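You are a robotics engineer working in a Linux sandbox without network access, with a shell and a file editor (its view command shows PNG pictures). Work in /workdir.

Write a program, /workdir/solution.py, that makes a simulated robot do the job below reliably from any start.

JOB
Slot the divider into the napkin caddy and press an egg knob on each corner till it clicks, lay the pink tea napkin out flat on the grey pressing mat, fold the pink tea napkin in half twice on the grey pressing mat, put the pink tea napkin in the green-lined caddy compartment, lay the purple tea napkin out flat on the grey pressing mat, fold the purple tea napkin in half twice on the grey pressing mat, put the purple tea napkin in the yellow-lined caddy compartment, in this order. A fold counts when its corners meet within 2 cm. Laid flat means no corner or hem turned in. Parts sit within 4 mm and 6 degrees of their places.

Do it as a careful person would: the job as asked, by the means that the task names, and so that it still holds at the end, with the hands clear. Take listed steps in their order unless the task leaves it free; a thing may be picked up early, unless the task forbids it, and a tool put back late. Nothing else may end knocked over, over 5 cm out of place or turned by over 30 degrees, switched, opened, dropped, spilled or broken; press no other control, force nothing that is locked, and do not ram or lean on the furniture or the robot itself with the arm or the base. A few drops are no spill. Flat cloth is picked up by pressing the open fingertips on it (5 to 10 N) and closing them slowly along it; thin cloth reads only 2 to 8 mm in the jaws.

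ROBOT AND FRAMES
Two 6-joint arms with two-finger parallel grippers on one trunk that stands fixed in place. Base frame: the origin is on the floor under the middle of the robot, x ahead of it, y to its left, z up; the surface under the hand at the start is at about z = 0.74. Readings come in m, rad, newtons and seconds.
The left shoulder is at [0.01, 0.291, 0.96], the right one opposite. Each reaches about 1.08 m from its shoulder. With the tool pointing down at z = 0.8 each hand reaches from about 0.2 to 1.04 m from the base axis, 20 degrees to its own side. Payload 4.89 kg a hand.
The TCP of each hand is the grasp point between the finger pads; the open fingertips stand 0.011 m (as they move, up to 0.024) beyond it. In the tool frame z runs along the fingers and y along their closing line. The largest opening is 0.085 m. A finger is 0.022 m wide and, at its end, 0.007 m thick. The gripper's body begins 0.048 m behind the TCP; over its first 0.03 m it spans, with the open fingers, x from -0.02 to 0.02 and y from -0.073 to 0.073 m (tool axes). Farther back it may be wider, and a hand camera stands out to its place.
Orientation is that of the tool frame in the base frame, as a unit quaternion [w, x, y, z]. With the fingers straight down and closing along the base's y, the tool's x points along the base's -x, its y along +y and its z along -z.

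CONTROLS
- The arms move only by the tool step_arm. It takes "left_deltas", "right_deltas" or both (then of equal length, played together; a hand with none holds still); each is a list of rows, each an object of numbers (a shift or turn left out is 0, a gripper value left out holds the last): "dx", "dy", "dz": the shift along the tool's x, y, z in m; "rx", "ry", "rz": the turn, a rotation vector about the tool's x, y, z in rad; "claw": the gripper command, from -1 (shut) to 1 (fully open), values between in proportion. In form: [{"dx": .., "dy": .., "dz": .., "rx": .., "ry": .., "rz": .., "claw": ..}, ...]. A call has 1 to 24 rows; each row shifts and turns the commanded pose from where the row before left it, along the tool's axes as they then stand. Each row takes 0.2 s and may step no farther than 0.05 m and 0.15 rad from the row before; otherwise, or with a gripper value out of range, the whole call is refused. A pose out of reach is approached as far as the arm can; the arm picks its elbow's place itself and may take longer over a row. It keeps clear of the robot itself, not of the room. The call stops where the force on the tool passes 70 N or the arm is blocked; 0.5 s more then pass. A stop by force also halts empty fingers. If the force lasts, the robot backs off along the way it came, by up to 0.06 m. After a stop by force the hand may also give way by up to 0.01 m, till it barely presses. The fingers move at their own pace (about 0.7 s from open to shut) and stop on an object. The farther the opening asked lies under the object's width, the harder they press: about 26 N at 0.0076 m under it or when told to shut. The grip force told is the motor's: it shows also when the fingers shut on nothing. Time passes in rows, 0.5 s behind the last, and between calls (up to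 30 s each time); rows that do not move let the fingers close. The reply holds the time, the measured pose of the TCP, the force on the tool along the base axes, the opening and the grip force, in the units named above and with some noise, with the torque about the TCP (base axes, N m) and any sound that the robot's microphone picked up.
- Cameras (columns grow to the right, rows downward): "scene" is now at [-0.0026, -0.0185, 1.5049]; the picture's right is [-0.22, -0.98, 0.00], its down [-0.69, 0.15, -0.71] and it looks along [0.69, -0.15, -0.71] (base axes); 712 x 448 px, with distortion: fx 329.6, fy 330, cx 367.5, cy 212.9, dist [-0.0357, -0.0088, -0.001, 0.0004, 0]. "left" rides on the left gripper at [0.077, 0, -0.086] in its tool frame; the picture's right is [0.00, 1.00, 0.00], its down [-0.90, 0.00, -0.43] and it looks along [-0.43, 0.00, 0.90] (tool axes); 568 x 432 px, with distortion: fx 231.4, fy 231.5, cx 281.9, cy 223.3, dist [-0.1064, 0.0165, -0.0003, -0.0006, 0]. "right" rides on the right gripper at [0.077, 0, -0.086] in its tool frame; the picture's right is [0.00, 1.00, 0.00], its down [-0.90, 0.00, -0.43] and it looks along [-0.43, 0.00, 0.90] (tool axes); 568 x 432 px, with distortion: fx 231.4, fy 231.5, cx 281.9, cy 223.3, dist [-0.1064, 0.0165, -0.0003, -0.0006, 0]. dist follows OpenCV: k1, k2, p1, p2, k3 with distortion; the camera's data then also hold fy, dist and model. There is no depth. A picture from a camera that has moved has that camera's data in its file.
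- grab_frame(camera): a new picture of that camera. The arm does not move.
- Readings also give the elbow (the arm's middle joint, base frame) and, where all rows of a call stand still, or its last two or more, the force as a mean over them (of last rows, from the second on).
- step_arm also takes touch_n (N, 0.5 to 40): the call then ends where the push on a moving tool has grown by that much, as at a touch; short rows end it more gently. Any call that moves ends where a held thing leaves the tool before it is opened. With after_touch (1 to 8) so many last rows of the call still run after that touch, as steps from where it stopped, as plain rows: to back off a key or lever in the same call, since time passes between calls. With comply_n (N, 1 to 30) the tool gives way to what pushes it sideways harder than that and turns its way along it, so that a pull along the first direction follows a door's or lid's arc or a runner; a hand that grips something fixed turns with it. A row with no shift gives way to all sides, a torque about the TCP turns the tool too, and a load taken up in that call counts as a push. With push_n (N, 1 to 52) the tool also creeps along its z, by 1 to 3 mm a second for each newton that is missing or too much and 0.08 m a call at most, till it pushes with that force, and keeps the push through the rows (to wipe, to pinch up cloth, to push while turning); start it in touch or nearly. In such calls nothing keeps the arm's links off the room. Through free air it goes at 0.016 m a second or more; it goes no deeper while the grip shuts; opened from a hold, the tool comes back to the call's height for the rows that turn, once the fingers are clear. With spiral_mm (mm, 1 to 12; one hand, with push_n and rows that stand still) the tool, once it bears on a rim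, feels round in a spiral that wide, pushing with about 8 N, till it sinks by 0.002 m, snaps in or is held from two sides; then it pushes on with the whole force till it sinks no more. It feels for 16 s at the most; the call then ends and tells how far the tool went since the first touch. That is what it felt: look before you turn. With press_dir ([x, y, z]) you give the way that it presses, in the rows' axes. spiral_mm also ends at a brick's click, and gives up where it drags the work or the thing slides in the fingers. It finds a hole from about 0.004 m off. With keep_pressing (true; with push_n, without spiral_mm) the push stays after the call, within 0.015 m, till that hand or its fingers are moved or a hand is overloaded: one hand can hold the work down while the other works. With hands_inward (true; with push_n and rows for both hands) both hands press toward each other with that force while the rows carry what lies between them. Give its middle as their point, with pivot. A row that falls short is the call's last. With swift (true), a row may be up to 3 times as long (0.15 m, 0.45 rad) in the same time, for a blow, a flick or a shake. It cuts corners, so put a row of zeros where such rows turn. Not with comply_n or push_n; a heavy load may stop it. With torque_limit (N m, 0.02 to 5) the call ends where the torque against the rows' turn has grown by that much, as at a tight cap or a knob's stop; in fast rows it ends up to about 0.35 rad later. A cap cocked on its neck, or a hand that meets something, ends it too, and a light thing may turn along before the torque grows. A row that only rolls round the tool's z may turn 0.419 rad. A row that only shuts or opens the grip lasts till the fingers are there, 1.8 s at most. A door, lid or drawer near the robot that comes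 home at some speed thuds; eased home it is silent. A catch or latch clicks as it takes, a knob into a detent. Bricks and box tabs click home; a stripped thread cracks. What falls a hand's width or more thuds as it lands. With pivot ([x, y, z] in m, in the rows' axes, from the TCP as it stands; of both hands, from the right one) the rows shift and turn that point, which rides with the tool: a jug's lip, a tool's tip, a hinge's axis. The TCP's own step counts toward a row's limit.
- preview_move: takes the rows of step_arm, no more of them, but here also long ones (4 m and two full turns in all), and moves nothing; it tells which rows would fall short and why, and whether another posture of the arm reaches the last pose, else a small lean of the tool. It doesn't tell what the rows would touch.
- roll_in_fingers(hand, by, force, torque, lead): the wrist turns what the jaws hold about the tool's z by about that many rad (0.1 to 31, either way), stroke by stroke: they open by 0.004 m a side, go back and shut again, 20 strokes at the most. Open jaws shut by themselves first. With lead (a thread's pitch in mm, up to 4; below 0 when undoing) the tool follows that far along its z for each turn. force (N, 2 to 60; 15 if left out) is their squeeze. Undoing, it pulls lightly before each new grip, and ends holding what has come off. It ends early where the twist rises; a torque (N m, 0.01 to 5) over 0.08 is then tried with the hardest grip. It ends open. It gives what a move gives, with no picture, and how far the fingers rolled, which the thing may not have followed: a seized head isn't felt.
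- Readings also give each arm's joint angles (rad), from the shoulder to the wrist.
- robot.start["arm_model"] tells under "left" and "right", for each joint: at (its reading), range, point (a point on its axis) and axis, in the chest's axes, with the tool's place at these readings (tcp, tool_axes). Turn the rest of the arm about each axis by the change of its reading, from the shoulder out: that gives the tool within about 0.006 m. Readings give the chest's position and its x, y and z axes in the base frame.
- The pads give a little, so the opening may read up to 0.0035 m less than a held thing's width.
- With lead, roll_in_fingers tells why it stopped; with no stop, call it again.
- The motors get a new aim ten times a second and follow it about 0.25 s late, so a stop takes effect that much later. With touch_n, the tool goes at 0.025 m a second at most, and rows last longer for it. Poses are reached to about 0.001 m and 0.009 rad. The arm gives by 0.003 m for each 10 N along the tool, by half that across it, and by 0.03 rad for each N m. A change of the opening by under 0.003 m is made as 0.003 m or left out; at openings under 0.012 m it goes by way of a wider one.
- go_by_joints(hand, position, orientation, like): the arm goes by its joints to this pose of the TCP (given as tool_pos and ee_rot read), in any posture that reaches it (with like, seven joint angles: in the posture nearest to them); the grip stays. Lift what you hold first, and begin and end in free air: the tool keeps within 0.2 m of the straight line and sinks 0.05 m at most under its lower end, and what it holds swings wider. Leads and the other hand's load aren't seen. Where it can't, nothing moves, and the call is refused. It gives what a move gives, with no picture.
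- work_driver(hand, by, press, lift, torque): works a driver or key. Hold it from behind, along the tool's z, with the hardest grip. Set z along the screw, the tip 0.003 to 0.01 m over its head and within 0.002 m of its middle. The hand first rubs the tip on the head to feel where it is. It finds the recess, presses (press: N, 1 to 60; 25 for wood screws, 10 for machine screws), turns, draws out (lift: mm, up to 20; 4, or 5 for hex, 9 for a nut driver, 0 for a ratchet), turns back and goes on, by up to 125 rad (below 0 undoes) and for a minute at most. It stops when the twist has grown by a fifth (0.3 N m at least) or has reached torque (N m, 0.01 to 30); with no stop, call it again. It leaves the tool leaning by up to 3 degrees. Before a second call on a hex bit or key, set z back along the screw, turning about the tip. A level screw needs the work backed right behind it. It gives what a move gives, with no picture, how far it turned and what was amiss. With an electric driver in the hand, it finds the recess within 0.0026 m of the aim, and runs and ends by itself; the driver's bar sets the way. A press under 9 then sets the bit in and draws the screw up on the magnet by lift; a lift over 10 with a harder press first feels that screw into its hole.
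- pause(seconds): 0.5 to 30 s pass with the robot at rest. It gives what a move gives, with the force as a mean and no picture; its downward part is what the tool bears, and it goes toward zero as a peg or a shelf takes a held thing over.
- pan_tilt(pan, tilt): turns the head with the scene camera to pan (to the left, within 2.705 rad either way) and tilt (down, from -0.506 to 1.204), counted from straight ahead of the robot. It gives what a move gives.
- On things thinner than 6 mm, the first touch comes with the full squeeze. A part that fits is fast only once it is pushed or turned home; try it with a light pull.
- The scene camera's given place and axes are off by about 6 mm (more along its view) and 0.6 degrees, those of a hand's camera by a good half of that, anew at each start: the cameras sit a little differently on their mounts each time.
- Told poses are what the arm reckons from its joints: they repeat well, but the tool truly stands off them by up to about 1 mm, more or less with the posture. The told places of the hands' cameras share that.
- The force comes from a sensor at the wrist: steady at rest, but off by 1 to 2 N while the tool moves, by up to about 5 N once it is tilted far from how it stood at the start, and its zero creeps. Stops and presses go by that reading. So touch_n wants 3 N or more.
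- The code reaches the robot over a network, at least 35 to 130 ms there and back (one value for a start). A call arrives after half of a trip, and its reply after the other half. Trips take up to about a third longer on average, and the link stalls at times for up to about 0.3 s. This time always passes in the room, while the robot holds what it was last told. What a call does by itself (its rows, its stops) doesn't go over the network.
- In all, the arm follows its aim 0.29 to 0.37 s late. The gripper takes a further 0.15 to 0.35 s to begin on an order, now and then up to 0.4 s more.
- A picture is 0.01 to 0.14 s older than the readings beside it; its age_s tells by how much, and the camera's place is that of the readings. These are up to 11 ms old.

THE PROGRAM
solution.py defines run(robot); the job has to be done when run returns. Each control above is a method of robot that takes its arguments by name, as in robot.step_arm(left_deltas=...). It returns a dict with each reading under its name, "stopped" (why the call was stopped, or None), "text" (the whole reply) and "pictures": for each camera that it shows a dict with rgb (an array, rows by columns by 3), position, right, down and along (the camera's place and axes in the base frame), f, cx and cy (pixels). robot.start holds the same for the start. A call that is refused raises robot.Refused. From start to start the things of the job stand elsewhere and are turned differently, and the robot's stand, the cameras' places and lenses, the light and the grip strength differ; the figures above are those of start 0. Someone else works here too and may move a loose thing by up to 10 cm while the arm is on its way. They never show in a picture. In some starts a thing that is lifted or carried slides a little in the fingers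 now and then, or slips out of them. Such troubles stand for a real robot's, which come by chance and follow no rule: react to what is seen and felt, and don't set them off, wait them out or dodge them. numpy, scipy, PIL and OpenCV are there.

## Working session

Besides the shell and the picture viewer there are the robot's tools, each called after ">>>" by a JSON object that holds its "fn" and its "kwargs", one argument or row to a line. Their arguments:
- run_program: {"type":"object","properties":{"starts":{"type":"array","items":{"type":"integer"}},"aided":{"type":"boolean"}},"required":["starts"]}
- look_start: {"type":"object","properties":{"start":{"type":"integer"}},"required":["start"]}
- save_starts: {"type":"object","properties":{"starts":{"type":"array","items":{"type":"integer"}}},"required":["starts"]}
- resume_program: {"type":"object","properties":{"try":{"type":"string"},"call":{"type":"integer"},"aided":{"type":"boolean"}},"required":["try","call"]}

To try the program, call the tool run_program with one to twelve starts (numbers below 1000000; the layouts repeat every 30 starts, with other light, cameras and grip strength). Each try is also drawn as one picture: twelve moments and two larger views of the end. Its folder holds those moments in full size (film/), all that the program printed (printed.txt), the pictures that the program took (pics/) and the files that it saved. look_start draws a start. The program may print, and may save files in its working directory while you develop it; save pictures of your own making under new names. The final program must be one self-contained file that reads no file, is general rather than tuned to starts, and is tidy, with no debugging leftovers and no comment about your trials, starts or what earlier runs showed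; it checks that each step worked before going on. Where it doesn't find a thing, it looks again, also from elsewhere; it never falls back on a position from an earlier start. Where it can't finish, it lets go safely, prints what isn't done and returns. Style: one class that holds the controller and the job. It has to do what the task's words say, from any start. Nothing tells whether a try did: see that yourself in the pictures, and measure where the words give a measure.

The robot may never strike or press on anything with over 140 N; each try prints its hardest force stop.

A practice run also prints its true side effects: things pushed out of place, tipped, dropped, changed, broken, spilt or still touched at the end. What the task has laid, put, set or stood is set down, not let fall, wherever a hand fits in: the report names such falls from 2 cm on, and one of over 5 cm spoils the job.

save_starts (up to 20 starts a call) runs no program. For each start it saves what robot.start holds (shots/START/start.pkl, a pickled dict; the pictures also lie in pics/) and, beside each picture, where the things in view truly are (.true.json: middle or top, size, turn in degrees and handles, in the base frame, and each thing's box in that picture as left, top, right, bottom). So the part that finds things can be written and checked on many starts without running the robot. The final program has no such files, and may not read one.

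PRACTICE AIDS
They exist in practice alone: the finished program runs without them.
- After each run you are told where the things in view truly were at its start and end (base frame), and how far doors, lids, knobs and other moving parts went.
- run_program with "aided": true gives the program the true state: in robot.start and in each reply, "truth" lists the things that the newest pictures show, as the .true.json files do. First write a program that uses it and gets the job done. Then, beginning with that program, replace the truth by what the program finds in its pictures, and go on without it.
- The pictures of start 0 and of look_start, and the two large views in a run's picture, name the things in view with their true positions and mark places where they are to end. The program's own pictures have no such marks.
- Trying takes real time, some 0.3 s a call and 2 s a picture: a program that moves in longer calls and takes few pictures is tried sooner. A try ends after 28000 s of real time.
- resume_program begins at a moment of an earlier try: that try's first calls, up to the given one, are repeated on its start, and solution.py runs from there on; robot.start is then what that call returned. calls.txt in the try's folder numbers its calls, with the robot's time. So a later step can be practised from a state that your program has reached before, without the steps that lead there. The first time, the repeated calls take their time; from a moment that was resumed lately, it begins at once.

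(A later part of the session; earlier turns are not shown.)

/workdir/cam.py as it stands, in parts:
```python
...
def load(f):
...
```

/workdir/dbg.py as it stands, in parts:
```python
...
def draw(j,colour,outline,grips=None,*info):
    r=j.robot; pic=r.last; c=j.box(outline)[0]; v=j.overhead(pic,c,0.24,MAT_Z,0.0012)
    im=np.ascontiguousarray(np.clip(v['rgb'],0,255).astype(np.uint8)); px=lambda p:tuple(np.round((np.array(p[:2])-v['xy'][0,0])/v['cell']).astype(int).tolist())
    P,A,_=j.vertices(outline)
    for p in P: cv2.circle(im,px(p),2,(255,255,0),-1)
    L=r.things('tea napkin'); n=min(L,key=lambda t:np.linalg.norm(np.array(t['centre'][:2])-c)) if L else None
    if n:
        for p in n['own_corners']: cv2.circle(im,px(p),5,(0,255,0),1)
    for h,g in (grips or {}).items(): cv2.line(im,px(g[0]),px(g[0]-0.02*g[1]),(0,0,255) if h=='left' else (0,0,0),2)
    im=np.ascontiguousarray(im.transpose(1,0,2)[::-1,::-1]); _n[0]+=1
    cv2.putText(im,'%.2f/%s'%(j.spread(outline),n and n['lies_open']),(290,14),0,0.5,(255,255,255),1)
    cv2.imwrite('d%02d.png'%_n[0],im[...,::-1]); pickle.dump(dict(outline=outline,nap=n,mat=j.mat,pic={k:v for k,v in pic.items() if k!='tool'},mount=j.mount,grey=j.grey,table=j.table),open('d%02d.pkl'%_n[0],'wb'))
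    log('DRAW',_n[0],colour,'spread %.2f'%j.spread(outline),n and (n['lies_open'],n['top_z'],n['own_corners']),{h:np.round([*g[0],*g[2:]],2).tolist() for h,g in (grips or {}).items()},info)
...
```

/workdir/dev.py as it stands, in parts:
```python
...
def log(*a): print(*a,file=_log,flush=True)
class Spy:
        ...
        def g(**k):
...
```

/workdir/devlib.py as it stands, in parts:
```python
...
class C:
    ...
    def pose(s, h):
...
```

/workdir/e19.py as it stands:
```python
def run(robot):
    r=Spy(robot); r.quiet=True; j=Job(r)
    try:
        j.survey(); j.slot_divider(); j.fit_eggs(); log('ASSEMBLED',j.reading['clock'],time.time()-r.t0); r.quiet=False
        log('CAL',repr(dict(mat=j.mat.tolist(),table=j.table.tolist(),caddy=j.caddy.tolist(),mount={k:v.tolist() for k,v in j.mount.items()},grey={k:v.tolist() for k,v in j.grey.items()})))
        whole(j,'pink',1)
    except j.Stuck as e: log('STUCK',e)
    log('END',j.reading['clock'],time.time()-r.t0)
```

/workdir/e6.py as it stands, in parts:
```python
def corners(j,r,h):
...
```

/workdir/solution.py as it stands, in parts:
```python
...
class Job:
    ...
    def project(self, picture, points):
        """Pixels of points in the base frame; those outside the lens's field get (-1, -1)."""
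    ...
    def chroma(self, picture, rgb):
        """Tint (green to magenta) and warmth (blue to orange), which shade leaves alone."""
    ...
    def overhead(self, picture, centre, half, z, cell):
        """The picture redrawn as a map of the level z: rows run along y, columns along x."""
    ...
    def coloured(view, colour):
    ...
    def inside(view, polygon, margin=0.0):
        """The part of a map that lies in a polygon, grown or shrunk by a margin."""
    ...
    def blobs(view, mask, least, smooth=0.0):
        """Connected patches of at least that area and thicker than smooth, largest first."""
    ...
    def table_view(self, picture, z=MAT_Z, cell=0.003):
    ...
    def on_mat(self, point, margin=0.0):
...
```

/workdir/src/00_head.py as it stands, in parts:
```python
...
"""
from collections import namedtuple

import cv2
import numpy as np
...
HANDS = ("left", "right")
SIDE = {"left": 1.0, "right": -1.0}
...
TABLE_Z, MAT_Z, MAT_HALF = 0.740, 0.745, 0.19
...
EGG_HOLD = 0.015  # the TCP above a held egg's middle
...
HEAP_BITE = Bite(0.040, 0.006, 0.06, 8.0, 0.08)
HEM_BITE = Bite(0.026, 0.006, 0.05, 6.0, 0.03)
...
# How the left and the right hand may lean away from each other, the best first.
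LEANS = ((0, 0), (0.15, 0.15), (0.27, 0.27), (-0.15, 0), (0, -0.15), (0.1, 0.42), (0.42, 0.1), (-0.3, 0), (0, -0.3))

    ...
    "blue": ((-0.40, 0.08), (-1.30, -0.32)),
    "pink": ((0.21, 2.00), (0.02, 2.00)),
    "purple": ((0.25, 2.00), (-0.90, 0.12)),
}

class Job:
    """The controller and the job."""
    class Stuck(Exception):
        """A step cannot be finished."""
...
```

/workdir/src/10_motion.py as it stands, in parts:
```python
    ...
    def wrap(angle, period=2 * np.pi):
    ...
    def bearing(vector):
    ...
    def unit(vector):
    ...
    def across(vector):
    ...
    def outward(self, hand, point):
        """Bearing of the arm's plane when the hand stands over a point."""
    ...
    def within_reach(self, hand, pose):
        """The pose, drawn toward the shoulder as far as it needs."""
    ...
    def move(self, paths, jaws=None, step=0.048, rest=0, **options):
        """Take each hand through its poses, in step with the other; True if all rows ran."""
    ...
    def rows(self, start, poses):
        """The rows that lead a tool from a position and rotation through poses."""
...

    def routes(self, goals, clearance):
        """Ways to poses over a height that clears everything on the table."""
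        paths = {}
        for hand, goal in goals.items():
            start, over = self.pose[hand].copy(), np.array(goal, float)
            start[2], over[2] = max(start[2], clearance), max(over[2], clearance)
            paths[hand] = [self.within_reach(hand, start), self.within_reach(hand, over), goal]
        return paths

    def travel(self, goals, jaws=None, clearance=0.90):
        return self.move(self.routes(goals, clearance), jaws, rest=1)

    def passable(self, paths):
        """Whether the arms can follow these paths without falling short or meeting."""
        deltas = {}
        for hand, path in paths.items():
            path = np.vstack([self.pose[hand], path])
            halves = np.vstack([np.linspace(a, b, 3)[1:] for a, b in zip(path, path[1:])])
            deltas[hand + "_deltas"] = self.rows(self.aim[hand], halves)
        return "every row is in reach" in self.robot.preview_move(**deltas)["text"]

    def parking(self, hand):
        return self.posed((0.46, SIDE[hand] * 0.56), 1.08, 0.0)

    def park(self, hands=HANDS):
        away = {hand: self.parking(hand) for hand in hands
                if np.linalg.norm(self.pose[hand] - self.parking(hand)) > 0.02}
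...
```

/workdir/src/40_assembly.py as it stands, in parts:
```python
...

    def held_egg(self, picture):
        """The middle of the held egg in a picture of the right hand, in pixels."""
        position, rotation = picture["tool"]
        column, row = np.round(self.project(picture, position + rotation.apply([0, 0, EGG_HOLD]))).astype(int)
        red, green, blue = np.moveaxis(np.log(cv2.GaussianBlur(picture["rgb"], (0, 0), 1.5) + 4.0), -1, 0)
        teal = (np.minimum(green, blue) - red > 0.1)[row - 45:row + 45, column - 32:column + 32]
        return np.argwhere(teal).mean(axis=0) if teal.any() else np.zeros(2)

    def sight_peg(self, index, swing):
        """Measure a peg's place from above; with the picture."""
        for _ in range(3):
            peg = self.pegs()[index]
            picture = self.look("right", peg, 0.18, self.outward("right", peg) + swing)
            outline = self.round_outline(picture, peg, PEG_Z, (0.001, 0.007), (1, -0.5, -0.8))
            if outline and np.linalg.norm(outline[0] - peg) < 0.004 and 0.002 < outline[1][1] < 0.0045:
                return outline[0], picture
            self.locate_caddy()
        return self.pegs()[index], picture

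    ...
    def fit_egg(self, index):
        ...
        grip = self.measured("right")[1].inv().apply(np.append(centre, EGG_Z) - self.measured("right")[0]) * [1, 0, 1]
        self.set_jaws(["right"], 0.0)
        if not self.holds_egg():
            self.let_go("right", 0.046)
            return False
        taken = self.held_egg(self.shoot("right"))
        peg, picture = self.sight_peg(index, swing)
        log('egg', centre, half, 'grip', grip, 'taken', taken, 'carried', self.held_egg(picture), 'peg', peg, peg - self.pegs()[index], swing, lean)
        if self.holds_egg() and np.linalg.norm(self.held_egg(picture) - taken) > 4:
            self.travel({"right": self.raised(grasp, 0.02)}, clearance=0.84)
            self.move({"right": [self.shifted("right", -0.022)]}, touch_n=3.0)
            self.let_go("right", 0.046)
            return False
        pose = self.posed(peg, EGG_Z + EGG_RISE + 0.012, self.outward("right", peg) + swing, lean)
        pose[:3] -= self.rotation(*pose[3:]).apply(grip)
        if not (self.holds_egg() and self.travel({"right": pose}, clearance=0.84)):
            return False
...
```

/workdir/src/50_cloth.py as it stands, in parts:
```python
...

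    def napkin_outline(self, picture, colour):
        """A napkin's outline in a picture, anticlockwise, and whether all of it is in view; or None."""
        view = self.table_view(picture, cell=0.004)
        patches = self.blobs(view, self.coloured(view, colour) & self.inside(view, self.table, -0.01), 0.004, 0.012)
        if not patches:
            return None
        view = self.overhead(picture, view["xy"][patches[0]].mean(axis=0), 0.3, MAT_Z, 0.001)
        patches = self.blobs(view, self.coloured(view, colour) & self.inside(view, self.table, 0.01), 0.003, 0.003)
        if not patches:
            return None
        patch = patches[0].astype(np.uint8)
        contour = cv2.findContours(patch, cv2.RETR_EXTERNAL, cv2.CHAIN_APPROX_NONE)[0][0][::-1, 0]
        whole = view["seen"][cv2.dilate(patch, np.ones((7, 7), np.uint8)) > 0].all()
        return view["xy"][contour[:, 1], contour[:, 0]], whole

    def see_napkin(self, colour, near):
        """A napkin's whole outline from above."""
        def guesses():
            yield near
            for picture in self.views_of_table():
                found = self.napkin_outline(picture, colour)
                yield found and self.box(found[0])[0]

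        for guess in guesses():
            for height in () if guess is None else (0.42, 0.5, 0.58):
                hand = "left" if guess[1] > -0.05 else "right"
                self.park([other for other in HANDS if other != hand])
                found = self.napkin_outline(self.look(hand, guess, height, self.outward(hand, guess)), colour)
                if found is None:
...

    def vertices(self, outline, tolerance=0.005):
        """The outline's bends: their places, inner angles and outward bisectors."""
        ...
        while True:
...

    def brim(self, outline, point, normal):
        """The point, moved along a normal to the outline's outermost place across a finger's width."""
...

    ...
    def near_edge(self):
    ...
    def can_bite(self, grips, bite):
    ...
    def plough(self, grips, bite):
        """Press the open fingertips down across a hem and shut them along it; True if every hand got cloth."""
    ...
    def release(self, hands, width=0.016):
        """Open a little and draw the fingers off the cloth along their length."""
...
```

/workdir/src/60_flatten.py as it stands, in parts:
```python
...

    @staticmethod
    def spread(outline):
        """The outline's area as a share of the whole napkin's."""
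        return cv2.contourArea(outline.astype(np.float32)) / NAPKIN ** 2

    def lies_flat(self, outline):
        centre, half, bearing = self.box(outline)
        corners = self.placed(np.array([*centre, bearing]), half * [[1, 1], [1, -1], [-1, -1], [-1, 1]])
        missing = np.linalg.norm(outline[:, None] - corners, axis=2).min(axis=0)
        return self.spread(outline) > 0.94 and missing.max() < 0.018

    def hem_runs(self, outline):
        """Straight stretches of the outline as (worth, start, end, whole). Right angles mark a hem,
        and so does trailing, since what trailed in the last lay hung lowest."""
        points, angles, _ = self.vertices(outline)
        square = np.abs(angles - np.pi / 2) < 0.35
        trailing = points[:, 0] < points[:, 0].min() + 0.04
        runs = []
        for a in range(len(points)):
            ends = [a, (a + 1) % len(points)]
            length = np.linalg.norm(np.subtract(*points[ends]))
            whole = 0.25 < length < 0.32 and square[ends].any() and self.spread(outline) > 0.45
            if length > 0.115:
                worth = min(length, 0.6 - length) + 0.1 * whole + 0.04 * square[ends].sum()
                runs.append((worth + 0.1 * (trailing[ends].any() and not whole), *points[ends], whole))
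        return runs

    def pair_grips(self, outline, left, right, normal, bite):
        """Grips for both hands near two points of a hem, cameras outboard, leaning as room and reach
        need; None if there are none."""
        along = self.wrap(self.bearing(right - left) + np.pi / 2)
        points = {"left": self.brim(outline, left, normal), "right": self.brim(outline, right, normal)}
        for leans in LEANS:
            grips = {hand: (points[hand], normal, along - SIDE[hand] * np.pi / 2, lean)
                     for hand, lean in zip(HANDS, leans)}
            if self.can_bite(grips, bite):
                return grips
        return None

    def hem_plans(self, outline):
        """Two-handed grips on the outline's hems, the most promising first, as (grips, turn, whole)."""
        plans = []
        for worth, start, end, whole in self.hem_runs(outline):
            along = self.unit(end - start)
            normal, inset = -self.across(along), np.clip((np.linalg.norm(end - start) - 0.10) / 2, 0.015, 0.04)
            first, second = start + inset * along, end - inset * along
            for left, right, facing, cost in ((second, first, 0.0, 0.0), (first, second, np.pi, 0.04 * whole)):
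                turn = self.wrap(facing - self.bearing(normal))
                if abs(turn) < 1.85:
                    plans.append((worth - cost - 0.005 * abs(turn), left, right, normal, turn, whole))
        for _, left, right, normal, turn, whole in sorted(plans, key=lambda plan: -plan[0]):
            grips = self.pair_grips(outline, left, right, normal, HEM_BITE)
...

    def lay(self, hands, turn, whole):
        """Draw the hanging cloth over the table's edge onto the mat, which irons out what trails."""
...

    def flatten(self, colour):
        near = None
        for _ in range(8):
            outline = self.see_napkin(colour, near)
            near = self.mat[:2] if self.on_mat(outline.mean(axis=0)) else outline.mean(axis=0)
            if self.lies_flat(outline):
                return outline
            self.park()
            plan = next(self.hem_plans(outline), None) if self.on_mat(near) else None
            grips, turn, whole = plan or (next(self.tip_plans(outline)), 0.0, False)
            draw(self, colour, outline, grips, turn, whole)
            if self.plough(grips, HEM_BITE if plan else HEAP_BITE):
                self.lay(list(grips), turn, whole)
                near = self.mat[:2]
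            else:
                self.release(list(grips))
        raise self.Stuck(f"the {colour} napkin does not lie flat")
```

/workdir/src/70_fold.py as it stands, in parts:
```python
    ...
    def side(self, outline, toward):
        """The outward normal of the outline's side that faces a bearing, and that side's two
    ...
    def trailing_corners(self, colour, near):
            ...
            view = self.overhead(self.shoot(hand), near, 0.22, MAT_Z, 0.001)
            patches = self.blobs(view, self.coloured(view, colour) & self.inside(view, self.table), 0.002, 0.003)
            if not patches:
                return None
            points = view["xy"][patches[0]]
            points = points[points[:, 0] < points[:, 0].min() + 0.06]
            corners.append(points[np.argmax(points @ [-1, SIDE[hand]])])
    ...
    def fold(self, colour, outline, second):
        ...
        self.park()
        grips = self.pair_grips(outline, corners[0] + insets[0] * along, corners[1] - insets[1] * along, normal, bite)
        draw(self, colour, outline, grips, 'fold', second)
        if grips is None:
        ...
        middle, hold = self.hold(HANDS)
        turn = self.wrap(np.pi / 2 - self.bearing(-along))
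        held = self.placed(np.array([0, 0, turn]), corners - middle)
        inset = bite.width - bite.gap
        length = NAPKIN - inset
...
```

View /workdir/tmp/m.png

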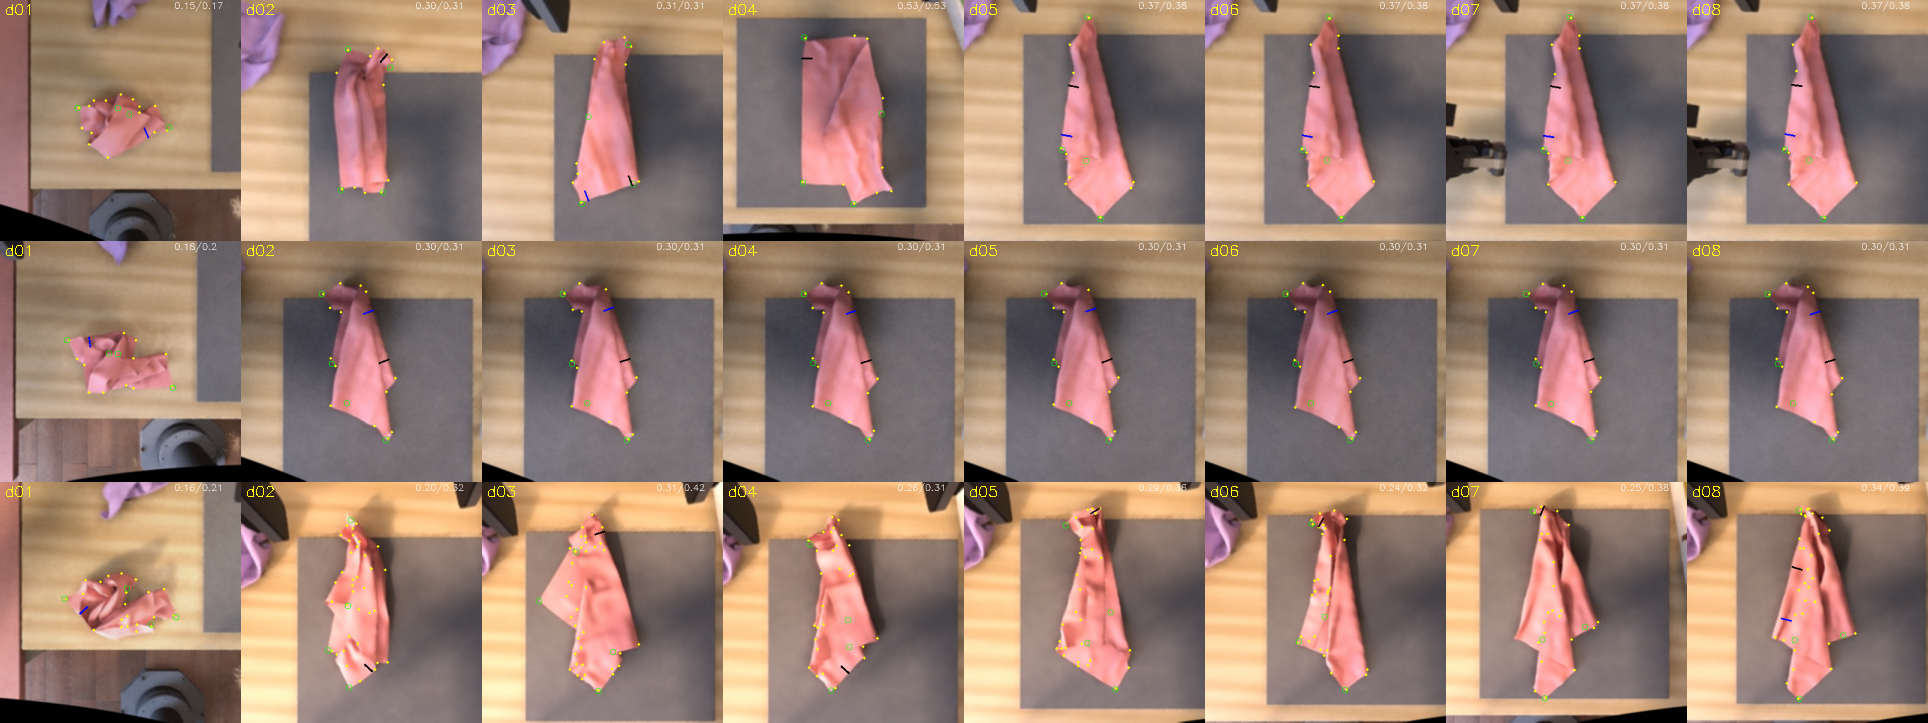

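```bash
cd /workdir && grep -A8 "DRAW 2" runs/041_start2/log.txt | cut -c1-420; grep -A4 "DRAW 5" runs/041_start0/log.txt | cut -c1-420; grep -A3 "DRAW 4" runs/041_start0/log.txt | cut -c1-300; head -3 runs/041_start1/calls.txt; grep -n -i "stop" runs/041_start1/calls.txt | head; sed -n 36,56p runs/041_start1/calls.txt | cut -c1-200
```

```text
DRAW 2 pink spread 0.30 (0.31, 0.779, [[0.802, 0.104, 0.742], [0.663, 0.084, 0.746], [0.51, -0.025, 0.746], [0.583, 0.054, 0.746]]) {'left': [0.77, 0.0, -2.81, 0.0], 'right': [0.67, -0.03, 0.33, 0.0]} (1.2421254222387157, np.False_)
  . t=230.3/257 n24 l 0.7473 0.0483 0.8575 f+0.8-0.6-0.8 o25.7 g0 r 0.6539 -0.0651 0.8588 f-0.4-0.4+0.9 o26.4 g0  ['stops so far: 1', 'stopped in row 23 (left hand): the arm was blocked (arm near the other arm)']
  . t=231.6/258 n1 l 0.7456 0.0494 0.8582 f-0.2+0.1+0.0 o15.5 g0 r 0.6531 -0.0653 0.8593 f-1.0-0.3+1.6 o16.5 g0  ['stops so far: 1']
  . t=232.7/259 n2 l 0.7469 0.0478 0.8976 f+0.4+0.6-0.2 o15.5 g0 r 0.6542 -0.0674 0.8990 f-0.7-0.7+0.0 o16.5 g0  ['stops so far: 1']
  . t=236.4/261 n15 r 0.4587 -0.5601 1.0813 f-0.2-0.5+0.8 o16.5 g0  ['stops so far: 1']
  . t=241.8/264 n19 l 0.6603 -0.0370 1.0698 f+0.4+0.2-0.7 o84.8 g0  ['stops so far: 1']
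  . t=243.9/266 n6 l 0.7000 0.0105 1.1537 f-0.6+0.2+0.0 o84.8 g0  ['stops so far: 1']
  . t=248.0/270 n16 l 0.4556 0.5597 1.0808 f+0.6+0.2-0.7 o84.8 g0  ['stops so far: 1']
DRAW 3 pink spread 0.30 (0.31, 0.779, [[0.802, 0.104, 0.742], [0.663, 0.084, 0.746], [0.51, -0.025, 0.746], [0.583, 0.054, 0.746]]) {'left': [0.78, 0.0, -2.8, 0.0], 'right': [0.67, -0.03, 0.34, 0.0]} (1.2338698525056442, np.False_)
DRAW 5 pink spread 0.37 (0.38, 0.77, [[0.929, -0.247, 0.756], [0.642, -0.243, 0.745], [0.526, -0.272, 0.746], [0.664, -0.195, 0.747]]) {'left': [0.69, -0.19, -0.16, 0.0], 'right': [0.79, -0.21, 2.98, -0.15]} (-1.4067217488291754, np.False_)
  . t=362.5/497 n24 l 0.6766 -0.1520 0.8528 f-0.1-0.2-0.5 o26.5 g0 r 0.7673 -0.2359 0.8569 f-1.0-0.4+0.4 o25.6 g0  ['left hand out of reach, approached as far as the arm can: row 23 (row 23: the arm would meet the other arm; short by 0.0', 'right hand out of reach, approached as far as the arm can: row 23 (row 23: the arm would meet the other arm; short by 0.']
  . t=363.8/498 n1 l 0.6766 -0.1515 0.8529 f+0.1-0.3+0.0 o16.4 g0 r 0.7671 -0.2358 0.8569 f-0.9-0.6+0.7 o15.5 g0  
  . t=364.8/499 n2 l 0.6766 -0.1504 0.8724 f-0.3+0.2-1.1 o16.4 g0 r 0.7674 -0.2360 0.8606 f-0.3+0.0-0.4 o15.5 g0  ['right hand out of reach, approached as far as the arm can: row 1 (row 1: the arm would meet the other arm; short by 0.01']
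  . t=369.3/502 n19 l 0.4601 0.5604 1.0775 f-1.6-0.1-1.1 o16.4 g0  
DRAW 4 pink spread 0.53 (0.53, 0.778, [[0.855, -0.253, 0.75], [0.702, -0.408, 0.755], [0.521, -0.352, 0.746], [0.564, -0.251, 0.746]]) {'right': [0.81, -0.25, -0.02, 0.0]} (0.0, False)
  . t=328.9/430 n14 r 0.8128 -0.2614 0.8479 f-0.4-0.6+0.2 o40.3 g0  
  . t=330.9/433 n6 r 0.8132 -0.2615 0.7698 f-0.3+0.2+0.4 o40.3 g0  
  . t=332.3/435 n3 r 0.8132 -0.2619 0.7685 f-3.2+0.6+9.8 o41.2 g1 {'push_n': 8.0} 
1 3.1 s step_arm
2 3.1 s grab_frame
3 7.7 s step_arm
36 70.2 s step_arm
37 71.9 s step_arm
38 73.1 s step_arm
39 75.0 s step_arm
40 75.0 s grab_frame
41 78.7 s step_arm
42 78.8 s grab_frame
43 81.3 s step_arm
44 81.4 s grab_frame
45 83.3 s step_arm
46 84.3 s step_arm
47 85.4 s step_arm
48 86.5 s step_arm
49 87.5 s step_arm
50 88.8 s step_arm
51 88.9 s grab_frame
52 92.8 s step_arm
53 92.8 s grab_frame
54 96.7 s step_arm
55 98.6 s step_arm
56 100.0 s step_arm
```

```bash
cd /workdir && ls runs/041_start1/pics/*.png | sort -V | sed -n 12,24p; python3 mont.py tmp/m.png 4 0.7 $(ls runs/041_start1/pics/*.png | sort -V | sed -n 14,21p)
```

```text
runs/041_start1/pics/023_right.png
runs/041_start1/pics/026_scene.png
runs/041_start1/pics/028_right.png
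runs/041_start1/pics/049_right.png
runs/041_start1/pics/052_right.png
runs/041_start1/pics/054_right.png
runs/041_start1/pics/062_right.png
runs/041_start1/pics/065_right.png
runs/041_start1/pics/073_right.png
runs/041_start1/pics/075_right.png
runs/041_start1/pics/078_right.png
runs/041_start1/pics/086_right.png
runs/041_start1/pics/088_right.png
```

View /workdir/tmp/m.png

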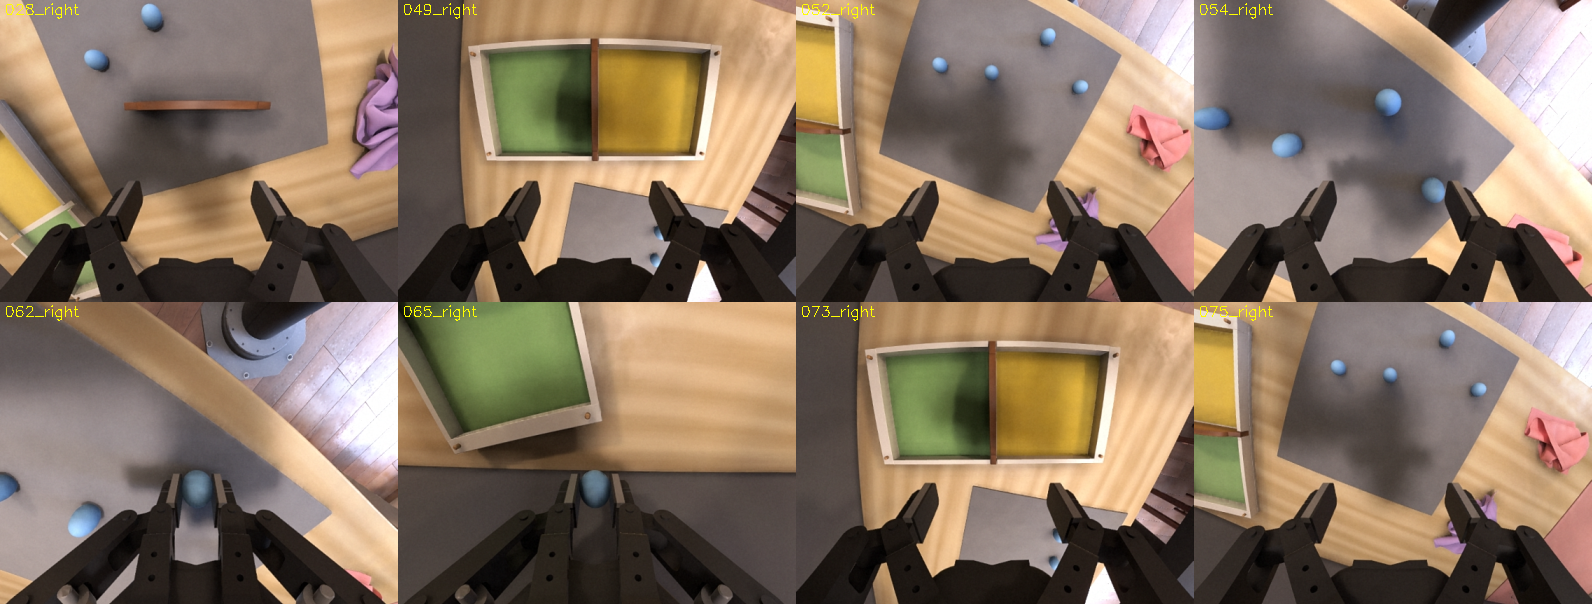

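```bash
cd /workdir && cat > t4.py <<'E'
import glob, json, cv2, numpy as np, re
from PIL import Image
def edges(rgb,c,r):
    f=cv2.GaussianBlur(rgb.astype(np.float32),(0,0),1.2); b=np.log(f[...,2]+4)-np.log(f[...,0]+4)
    p=b[r-45:r+45,c-5:c+6].mean(1); g=np.gradient(p)
    return g[:45].argmax(), 45+g[45:].argmin(), round(float(g[:45].max()),2), round(float(g[45:].min()),2)
for d in ['041_start1','041_start0','041_start2','041_start13','013_start2','014_start28']:
    out=[]
    for f in sorted(glob.glob(f'runs/{d}/pics/*_right.png'),key=lambda f:int(re.findall(r'(\d+)_right',f)[0])):
        J=json.load(open(f[:-4]+'.json')); rgb=np.array(Image.open(f).convert('RGB'))
        c=int(J['cx']); r=int(J['cy']+J.get('fy',J.get('f'))*np.tan(np.arctan2(.077,.101)-np.arcsin(.43)))
        patch=rgb[r-6:r+6,c-6:c+6].reshape(-1,3).mean(0); side=rgb[r+10:r+30,c+34:c+40].mean()
        if patch[2]>patch[0]*1.25 and side<70: out.append((f[-13:-10],)+tuple(map(float,edges(rgb,c,r))))
    print(d,out)
E
python3 t4.py; python3 - <<'E'
import pickle, numpy as np, cv2
from PIL import Image
d=pickle.load(open('/workdir/runs/041_start13/d03.pkl','rb')); rgb=d['pic']['rgb']; print(d['grey'])
f=cv2.GaussianBlur(rgb.astype(np.float32),(0,0),0.8); L=np.log(f+4); g=d['grey'][d['pic']['name']]
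t=L[...,0]+L[...,2]-2*L[...,1]-g[0]; w=L[...,0]-L[...,2]-g[1]; bg=L[...,2]-L[...,1]
im=np.hstack([rgb]+[np.repeat(np.clip(x,0,255)[...,None],3,2).astype(np.uint8) for x in (128+250*t,128+400*bg)])
Image.fromarray(im).save('/workdir/tmp/m.png')
E
```

```text
041_start1 [('062', 13.0, 68.0, 0.09, -0.04), ('065', 13.0, 67.0, 0.19, -0.14), ('086', 12.0, 67.0, 0.08, -0.03), ('088', 12.0, 66.0, 0.2, -0.14), ('108', 13.0, 68.0, 0.1, -0.05), ('111', 13.0, 67.0, 0.2, -0.14), ('127', 14.0, 69.0, 0.09, -0.04), ('129', 14.0, 68.0, 0.21, -0.14), ('149', 13.0, 67.0, 0.09, -0.04), ('151', 13.0, 65.0, 0.19, -0.13), ('171', 15.0, 70.0, 0.1, -0.06), ('173', 14.0, 69.0, 0.12, -0.13), ('189', 14.0, 69.0, 0.11, -0.05), ('191', 14.0, 68.0, 0.12, -0.11), ('207', 13.0, 69.0, 0.1, -0.05), ('209', 13.0, 67.0, 0.12, -0.12), ('224', 12.0, 67.0, 0.09, -0.05), ('227', 11.0, 66.0, 0.17, -0.13), ('242', 13.0, 67.0, 0.1, -0.05), ('244', 12.0, 66.0, 0.1, -0.14)]
041_start0 []
041_start2 [('058', 6.0, 62.0, 0.08, -0.07), ('060', 6.0, 60.0, 0.13, -0.22), ('079', 6.0, 63.0, 0.1, -0.06), ('081', 6.0, 61.0, 0.15, -0.2), ('101', 8.0, 66.0, 0.09, -0.06), ('104', 8.0, 65.0, 0.25, -0.2), ('128', 9.0, 66.0, 0.08, -0.06), ('130', 9.0, 64.0, 0.18, -0.12)]
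041_start13 [('060', 13.0, 68.0, 0.11, -0.06), ('090', 15.0, 69.0, 0.26, -0.19), ('110', 18.0, 63.0, 0.09, -0.09), ('113', 19.0, 62.0, 0.26, -0.33), ('141', 19.0, 65.0, 0.09, -0.1), ('143', 20.0, 64.0, 0.13, -0.18)]
013_start2 [('057', 10.0, 67.0, 0.09, -0.08), ('060', 11.0, 67.0, 0.12, -0.23), ('079', 8.0, 67.0, 0.1, -0.07), ('082', 8.0, 64.0, 0.15, -0.21), ('115', 10.0, 66.0, 0.08, -0.06), ('117', 9.0, 65.0, 0.22, -0.22), ('152', 6.0, 62.0, 0.1, -0.06), ('154', 6.0, 60.0, 0.17, -0.11)]
014_start28 [('086', 16.0, 68.0, 0.11, -0.06), ('110', 15.0, 71.0, 0.1, -0.12), ('112', 11.0, 72.0, 0.14, -0.11), ('132', 15.0, 70.0, 0.12, -0.11), ('134', 15.0, 69.0, 0.24, -0.14)]
{'scene': array([0.06219959, 0.15806007]), 'left': array([0.05811596, 0.09603095]), 'right': array([0.09267044, 0.18788028])}
```

View /workdir/tmp/m.png

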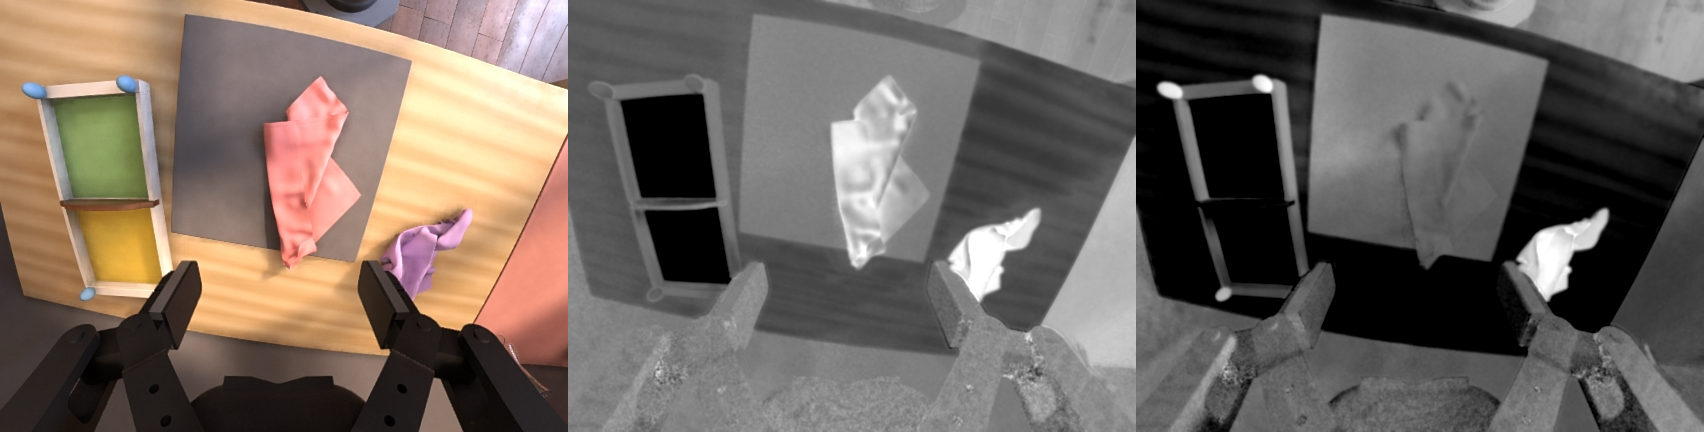

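```bash
cd /workdir && python3 - <<'E'
s=open('src/00_head.py').read()
s=s.replace('''    "pink": ((0.21, 2.00), (0.02, 2.00)),
    "purple": ((0.25, 2.00), (-0.90, 0.12)),
''','')
s=s.replace('''LEANS = ((0, 0), (0.15, 0.15), (0.27, 0.27), (-0.15, 0), (0, -0.15), (0.1, 0.42), (0.42, 0.1), (-0.3, 0), (0, -0.3))''',
'''LEANS = ((0, 0), (0.15, 0.15), (0.27, 0.27), (0.36, 0.36), (0.1, 0.45), (0.45, 0.1),
         (-0.15, 0), (0, -0.15), (-0.3, 0), (0, -0.3))''')
open('src/00_head.py','w').write(s)

s=open('src/10_motion.py').read()
old=s[s.index('    def routes'):s.index('    def parking')]
new='''    def routes(self, goals, clearance):
        """Ways to poses over a height that clears everything on the table. Two hands that are to
        work close together take their attitudes first and then close in."""
        apart = goals["left"][:2] - goals["right"][:2] if len(goals) > 1 else np.ones(2)
        paths = {}
        for hand, goal in goals.items():
            start, over = self.pose[hand].copy(), np.array(goal, float)
            start[2], over[2] = max(start[2], clearance), max(over[2], clearance)
            wide = over + SIDE[hand] * np.append(0.05 * self.unit(apart) + [0, 0.12], np.zeros(4))
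            stops = (start, wide, over) if np.linalg.norm(apart) < 0.35 else (start, over)
            paths[hand] = [self.within_reach(hand, stop) for stop in stops] + [goal]
        return paths

    def travel(self, goals, jaws=None, clearance=0.90):
        return self.move(self.routes(goals, clearance), jaws, rest=1)

    def passable(self, paths):
        """Whether the arms can follow these paths without falling short or meeting."""
        deltas = {}
        for hand, path in paths.items():
            path = np.vstack([self.pose[hand], path])
            stations = np.vstack([np.linspace(a, b, 5)[1:] for a, b in zip(path, path[1:])])
            deltas[hand + "_deltas"] = self.rows(self.aim[hand], stations)
        return "every row is in reach" in self.robot.preview_move(**deltas)["text"]

'''
s=s.replace(old,new)
open('src/10_motion.py','w').write(s)

s=open('src/40_assembly.py').read()
old=s[s.index('    def held_egg'):s.index('    def sight_peg')]
new='''    def held_egg(self, picture):
        """The row of the held egg's middle in a picture of the right hand."""
        position, rotation = picture["tool"]
        column, row = np.round(self.project(picture, position + rotation.apply([0, 0, EGG_HOLD]))).astype(int)
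        warmth = self.chroma(picture, cv2.GaussianBlur(picture["rgb"], (0, 0), 1.2))[..., 1]
        slope = np.gradient(warmth[row - 48:row + 42, column - 5:column + 6].mean(axis=1))
        return (slope[:45].argmin() + slope[45:].argmax()) / 2

'''
s=s.replace(old,new)
s=s.replace("np.linalg.norm(self.held_egg(picture) - taken) > 4","abs(self.held_egg(picture) - taken) > 3.5")
open('src/40_assembly.py','w').write(s)

s=open('src/50_cloth.py').read()
old=s[s.index('    def napkin_outline'):s.index('    def see_napkin')]
new='''    @staticmethod
    def dyed(view, colour, glare=True):
        """Where a map shows a napkin's colour, which pales where the picture is overexposed."""
        (tint, warmth), light = np.moveaxis(view["chroma"], -1, 0), view["rgb"].max(axis=-1)
        cloth = (tint > np.where(glare & (light > 240), -0.08, 0.19)) & (light > 45) & view["seen"]
        return cloth & ((tint - warmth > 0.33) == (colour == "purple"))

    def napkin_patch(self, view, colour):
        """The part of a map that a napkin covers, or None."""
        on_table, sure = self.inside(view, self.table, 0.01), self.dyed(view, colour, glare=False)
        patches = self.blobs(view, self.dyed(view, colour) & on_table, 0.002, 0.003)
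        return max(patches, key=lambda patch: sure[patch].sum(), default=None)

    def napkin_outline(self, picture, colour):
        """A napkin's outline in a picture, anticlockwise, and whether all of it is in view; or None."""
        view = self.table_view(picture, cell=0.004)
        sure = self.dyed(view, colour, glare=False) & self.inside(view, self.table, -0.01)
        patches = self.blobs(view, sure, 0.003, 0.012)
        if not patches:
            return None
        view = self.overhead(picture, view["xy"][patches[0]].mean(axis=0), 0.33, MAT_Z, 0.001)
        patch = self.napkin_patch(view, colour)
        if patch is None:
            return None
        patch = patch.astype(np.uint8)
        contour = cv2.findContours(patch, cv2.RETR_EXTERNAL, cv2.CHAIN_APPROX_NONE)[0][0][::-1, 0]
        whole = view["seen"][cv2.dilate(patch, np.ones((7, 7), np.uint8)) > 0].all()
        return view["xy"][contour[:, 1], contour[:, 0]], whole

'''
s=s.replace(old,new)
old=s[s.index('    def vertices'):s.index('    def brim')]
new='''    def vertices(self, outline):
        """Indices of the outline's points at which its convex hull bends."""
        kept = list(np.sort(cv2.convexHull(outline.astype(np.float32), returnPoints=False)[:, 0]))
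        while len(kept) > 3:
            points = outline[kept]
            before, chords = np.roll(points, 1, axis=0), np.roll(points, -1, axis=0) - np.roll(points, 1, axis=0)
            bulges = [abs((point - start) @ self.across(self.unit(chord)))
                      for point, start, chord in zip(points, before, chords)]
            if min(bulges) > 0.007:
                break
            del kept[int(np.argmin(bulges))]
        return kept

    def inner_angle(self, outline, index):
        """The outline's angle at a point, between its courses a little way off on either side."""
        near, far = (np.take(outline, index + np.array([steps, -steps]), axis=0, mode="wrap") for steps in (10, 45))
        ahead, back = far - near
        return (self.bearing(back) - self.bearing(ahead)) % (2 * np.pi)

'''
s=s.replace(old,new)
open('src/50_cloth.py','w').write(s)

s=open('src/70_fold.py').read()
s=s.replace('''            patches = self.blobs(view, self.coloured(view, colour) & self.inside(view, self.table), 0.002, 0.003)
            if not patches:
                return None
            points = view["xy"][patches[0]]
''','''            patch = self.napkin_patch(view, colour)
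            if patch is None:
                return None
            points = view["xy"][patch]
''')
s=s.replace('''        grips = self.pair_grips(outline, corners[0] + insets[0] * along, corners[1] - insets[1] * along, normal, bite)
''','''        turn = self.wrap(np.pi / 2 - self.bearing(-along))
        grips = self.pair_grips(outline, corners[0] + insets[0] * along, corners[1] - insets[1] * along, normal, turn, bite)
''').replace('''        turn = self.wrap(np.pi / 2 - self.bearing(-along))
        held =''','''        held =''')
open('src/70_fold.py','w').write(s)

s=open('src/60_flatten.py').read()
old=s[s.index('    def hem_runs'):s.index('    def lay(')]
new='''    def hem_runs(self, outline):
        """The sides of the outline's hull as (worth, start, end, whole). A whole hem is long, straight
        and has square corners; else the sides at the tail are best, since it hung lowest and is a corner."""
        kept, runs = self.vertices(outline), []
        for ends in zip(kept, np.roll(kept, -1)):
            start, end = outline[list(ends)]
            length, normal = np.linalg.norm(end - start), -self.across(self.unit(end - start))
            stretch = np.roll(outline, -ends[0], axis=0)[:(ends[1] - ends[0]) % len(outline)]
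            hollow = np.percentile((start - stretch) @ normal, 80)
            squares = sum(abs(self.inner_angle(outline, index) - np.pi / 2) < 0.4 for index in ends)
            at_tail = min(start[0], end[0]) < outline[:, 0].min() + 0.025
            if 0.24 < length < 0.32 and hollow < 0.014 and squares and self.spread(outline) > 0.42:
                runs.append((0.3 + length + 0.05 * squares - 2 * hollow, start, end, True))
            elif length > 0.085 and (normal[0] < -0.4 or at_tail) and length < 0.32:
                worth = min(length, 0.17) + 0.05 * at_tail - 0.08 * normal[0] + 0.02 * squares - 2 * hollow
                runs.append((worth, start, end, False))
        return runs

    def pair_grips(self, outline, left, right, normal, turn, bite):
        """Grips for both hands near two points of a hem that is to be turned by an angle, with the cameras
        outboard where the wrists allow it, and leaning as room and reach need; None if there are none."""
        along = self.wrap(self.bearing(right - left) + np.pi / 2)
        holds = {}
        for hand, point in zip(HANDS, (left, right)):
            yaw = along - SIDE[hand] * np.pi / 2
            inboard = abs(yaw - self.outward(hand, point)) > 2.85
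            holds[hand] = (self.brim(outline, point, normal), yaw + inboard * SIDE[hand] * np.pi, 1 - 2 * inboard)
        for leans in LEANS:
            grips = {hand: (point, normal, yaw, sign * lean)
                     for (hand, (point, yaw, sign)), lean in zip(holds.items(), leans)}
            if self.can_bite(grips, bite):
                return grips
        return None

    def hem_plans(self, outline):
        """Two-handed grips on the outline, the most promising first, as (grips, turn, whole)."""
        plans = []
        for worth, start, end, whole in self.hem_runs(outline):
            along = self.unit(end - start)
            normal, inset = -self.across(along), np.clip((np.linalg.norm(end - start) - 0.09) / 3, 0.013, 0.04)
            first, second = start + inset * along, end - inset * along
            for left, right, facing, cost in ((second, first, 0.0, 0.0), (first, second, np.pi, 0.04 * whole)):
                turn = self.wrap(facing - self.bearing(normal))
                if abs(turn) < 1.85:
                    plans.append((worth - cost - 0.005 * abs(turn), left, right, normal, turn, whole))
        for _, left, right, normal, turn, whole in sorted(plans, key=lambda plan: -plan[0]):
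            grips = self.pair_grips(outline, left, right, normal, turn, HEM_BITE)
            if grips:
                yield grips, turn, whole

    def tip_plans(self, outline, laid):
        """One-handed grips beside the outline's tips: the tail first if it was laid, else the farthest out."""
        def worth(index):
            stands_out = np.linalg.norm(outline[index] - outline.mean(axis=0))
            return -outline[index, 0] if laid else stands_out - 0.03 * self.inner_angle(outline, index)

        for index in sorted(self.vertices(outline), key=worth, reverse=True):
            for way in (1, -1):
                behind, point, ahead = np.take(outline, index + 35 * way + np.array([-15, 0, 15]), axis=0, mode="wrap")
                normal = -self.across(self.unit(ahead - behind))
                hand = "left" if point[1] > -0.05 else "right"
                plane = self.outward(hand, point)
                yaw = plane + self.wrap(self.bearing(normal) + np.pi / 2 - plane, np.pi)
                for lean in (0.0, 0.15, 0.3) if point[0] > self.near_edge() + 0.025 else ():
                    grips = {hand: (self.brim(outline, point, normal), normal, yaw, lean)}
                    if self.can_bite(grips, HEAP_BITE):
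                        yield grips, 0.0, False
                        break

'''
s=s.replace(old,new)
old=s[s.index('    def flatten('):]
new='''    def flatten(self, colour):
        """Lay the napkin out again and again, each time by the best hem that shows; returns its flat outline."""
        near, laid, missed, spreads = None, False, [], []
        for _ in range(7):
            outline = self.see_napkin(colour, near)
            near = outline.mean(axis=0)
            if self.lies_flat(outline):
                return outline
            self.park()
            stalled = len(spreads) > 2 and max(*spreads[-2:], self.spread(outline)) < min(spreads[-3] + 0.05, 0.8)
            plans = chain(self.hem_plans(outline) if laid and not stalled else (), self.tip_plans(outline, laid))
            for grips, turn, whole in plans:
                places = np.array([grip[0] for grip in grips.values()])
                if not any(np.linalg.norm(places.mean(axis=0) - place) < 0.012 for place in missed):
                    break
            else:
                break
            draw(self, colour, outline, grips, turn, whole)
            if self.plough(grips, HEM_BITE if len(grips) > 1 else HEAP_BITE):
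                self.lay(list(grips), turn, whole)
                near, laid, missed = self.mat[:2], True, []
                spreads = [] if stalled else spreads + [self.spread(outline)]
            else:
                missed.append(places.mean(axis=0))
                self.release(list(grips))
        raise self.Stuck(f"the {colour} napkin does not lie flat")

'''
s=s.replace(old,new)
open('src/60_flatten.py','w').write(s)
s=open('src/00_head.py').read()
s=s.replace('from collections import namedtuple\n','from collections import namedtuple\nfrom itertools import chain\n')
open('src/00_head.py','w').write(s)
s=open('dbg.py').read()
s=s.replace("P,A,_=j.vertices(outline)","P=outline[j.vertices(outline)]")
open('dbg.py','w').write(s)
E
cat > off2.py <<'E'
# offline: replan on saved dNN.pkl states -> tmp/m.png
import sys,pickle,runpy,os,glob,numpy as np
os.makedirs('/tmp/o',exist_ok=True); files=[os.path.abspath(f) for f in sys.argv[3:]]; os.chdir('/tmp/o'); [os.remove(f) for f in glob.glob('d*')]
G=runpy.run_path('/workdir/solution.py'); Job=G['Job']
class R:
    start=pickle.load(open('/workdir/shots/0/start.pkl','rb'))
    def preview_move(s,**k): return dict(text='every row is in reach')
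    def things(s,n): return [s.n] if s.n else []
for f in files:
    d=pickle.load(open(f,'rb')); r=R(); r.last=d['pic']; r.n=d['nap']; d['pic']['jaws']=.085
    j=Job(r); j.mat,j.mount,j.grey,j.table=d['mat'],d['mount'],d['grey'],d['table']; col=d.get('colour','pink')
    o=j.napkin_outline(d['pic'],col)[0]; laid=j.on_mat(o.mean(0))
    p=(laid and next(j.hem_plans(o),None)) or next(j.tip_plans(o,laid)); G['draw'](j,col,o,p[0],p[1:],j.lies_flat(o))
os.system('python3 /workdir/mont.py /workdir/tmp/m.png %s %s d*.png'%(sys.argv[1],sys.argv[2]))
E
./build.sh e19.py; python3 off2.py 8 0.6 runs/040_start7/d*.pkl runs/041_start0/d0[1-5].pkl runs/041_start2/d0[12].pkl runs/041_start13/d*.pkl; sed 's/\[\[.*\]\]) / /' /tmp/o/log.txt | cut -c1-200 | sed -n 7,10p
```

```text
DRAW 7 pink spread 0.31 (0.31, 0.783,  {'left': [0.66, -0.19, -1.68, 0.0], 'right': [0.65, -0.25, 1.47, 0.0]} ((0.10548930852509075, False), False)
DRAW 8 pink spread 0.32 (0.31, 0.771,  {'left': [0.6, -0.18, -1.21, 0.0], 'right': [0.63, -0.28, 1.94, 0.0]} ((-0.3654245644654175, False), False)
DRAW 9 pink spread 0.53 (0.53, 0.778,  {'left': [0.6, -0.25, -0.02, 0.0], 'right': [0.81, -0.25, -0.02, 0.0]} ((-1.5535566556003668, True), False)
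DRAW 10 pink spread 0.37 (0.38, 0.77,  {'left': [0.58, -0.21, -2.33, 0.0], 'right': [0.53, -0.26, 0.81, 0.0]} ((0.7564207695458873, False), False)
```

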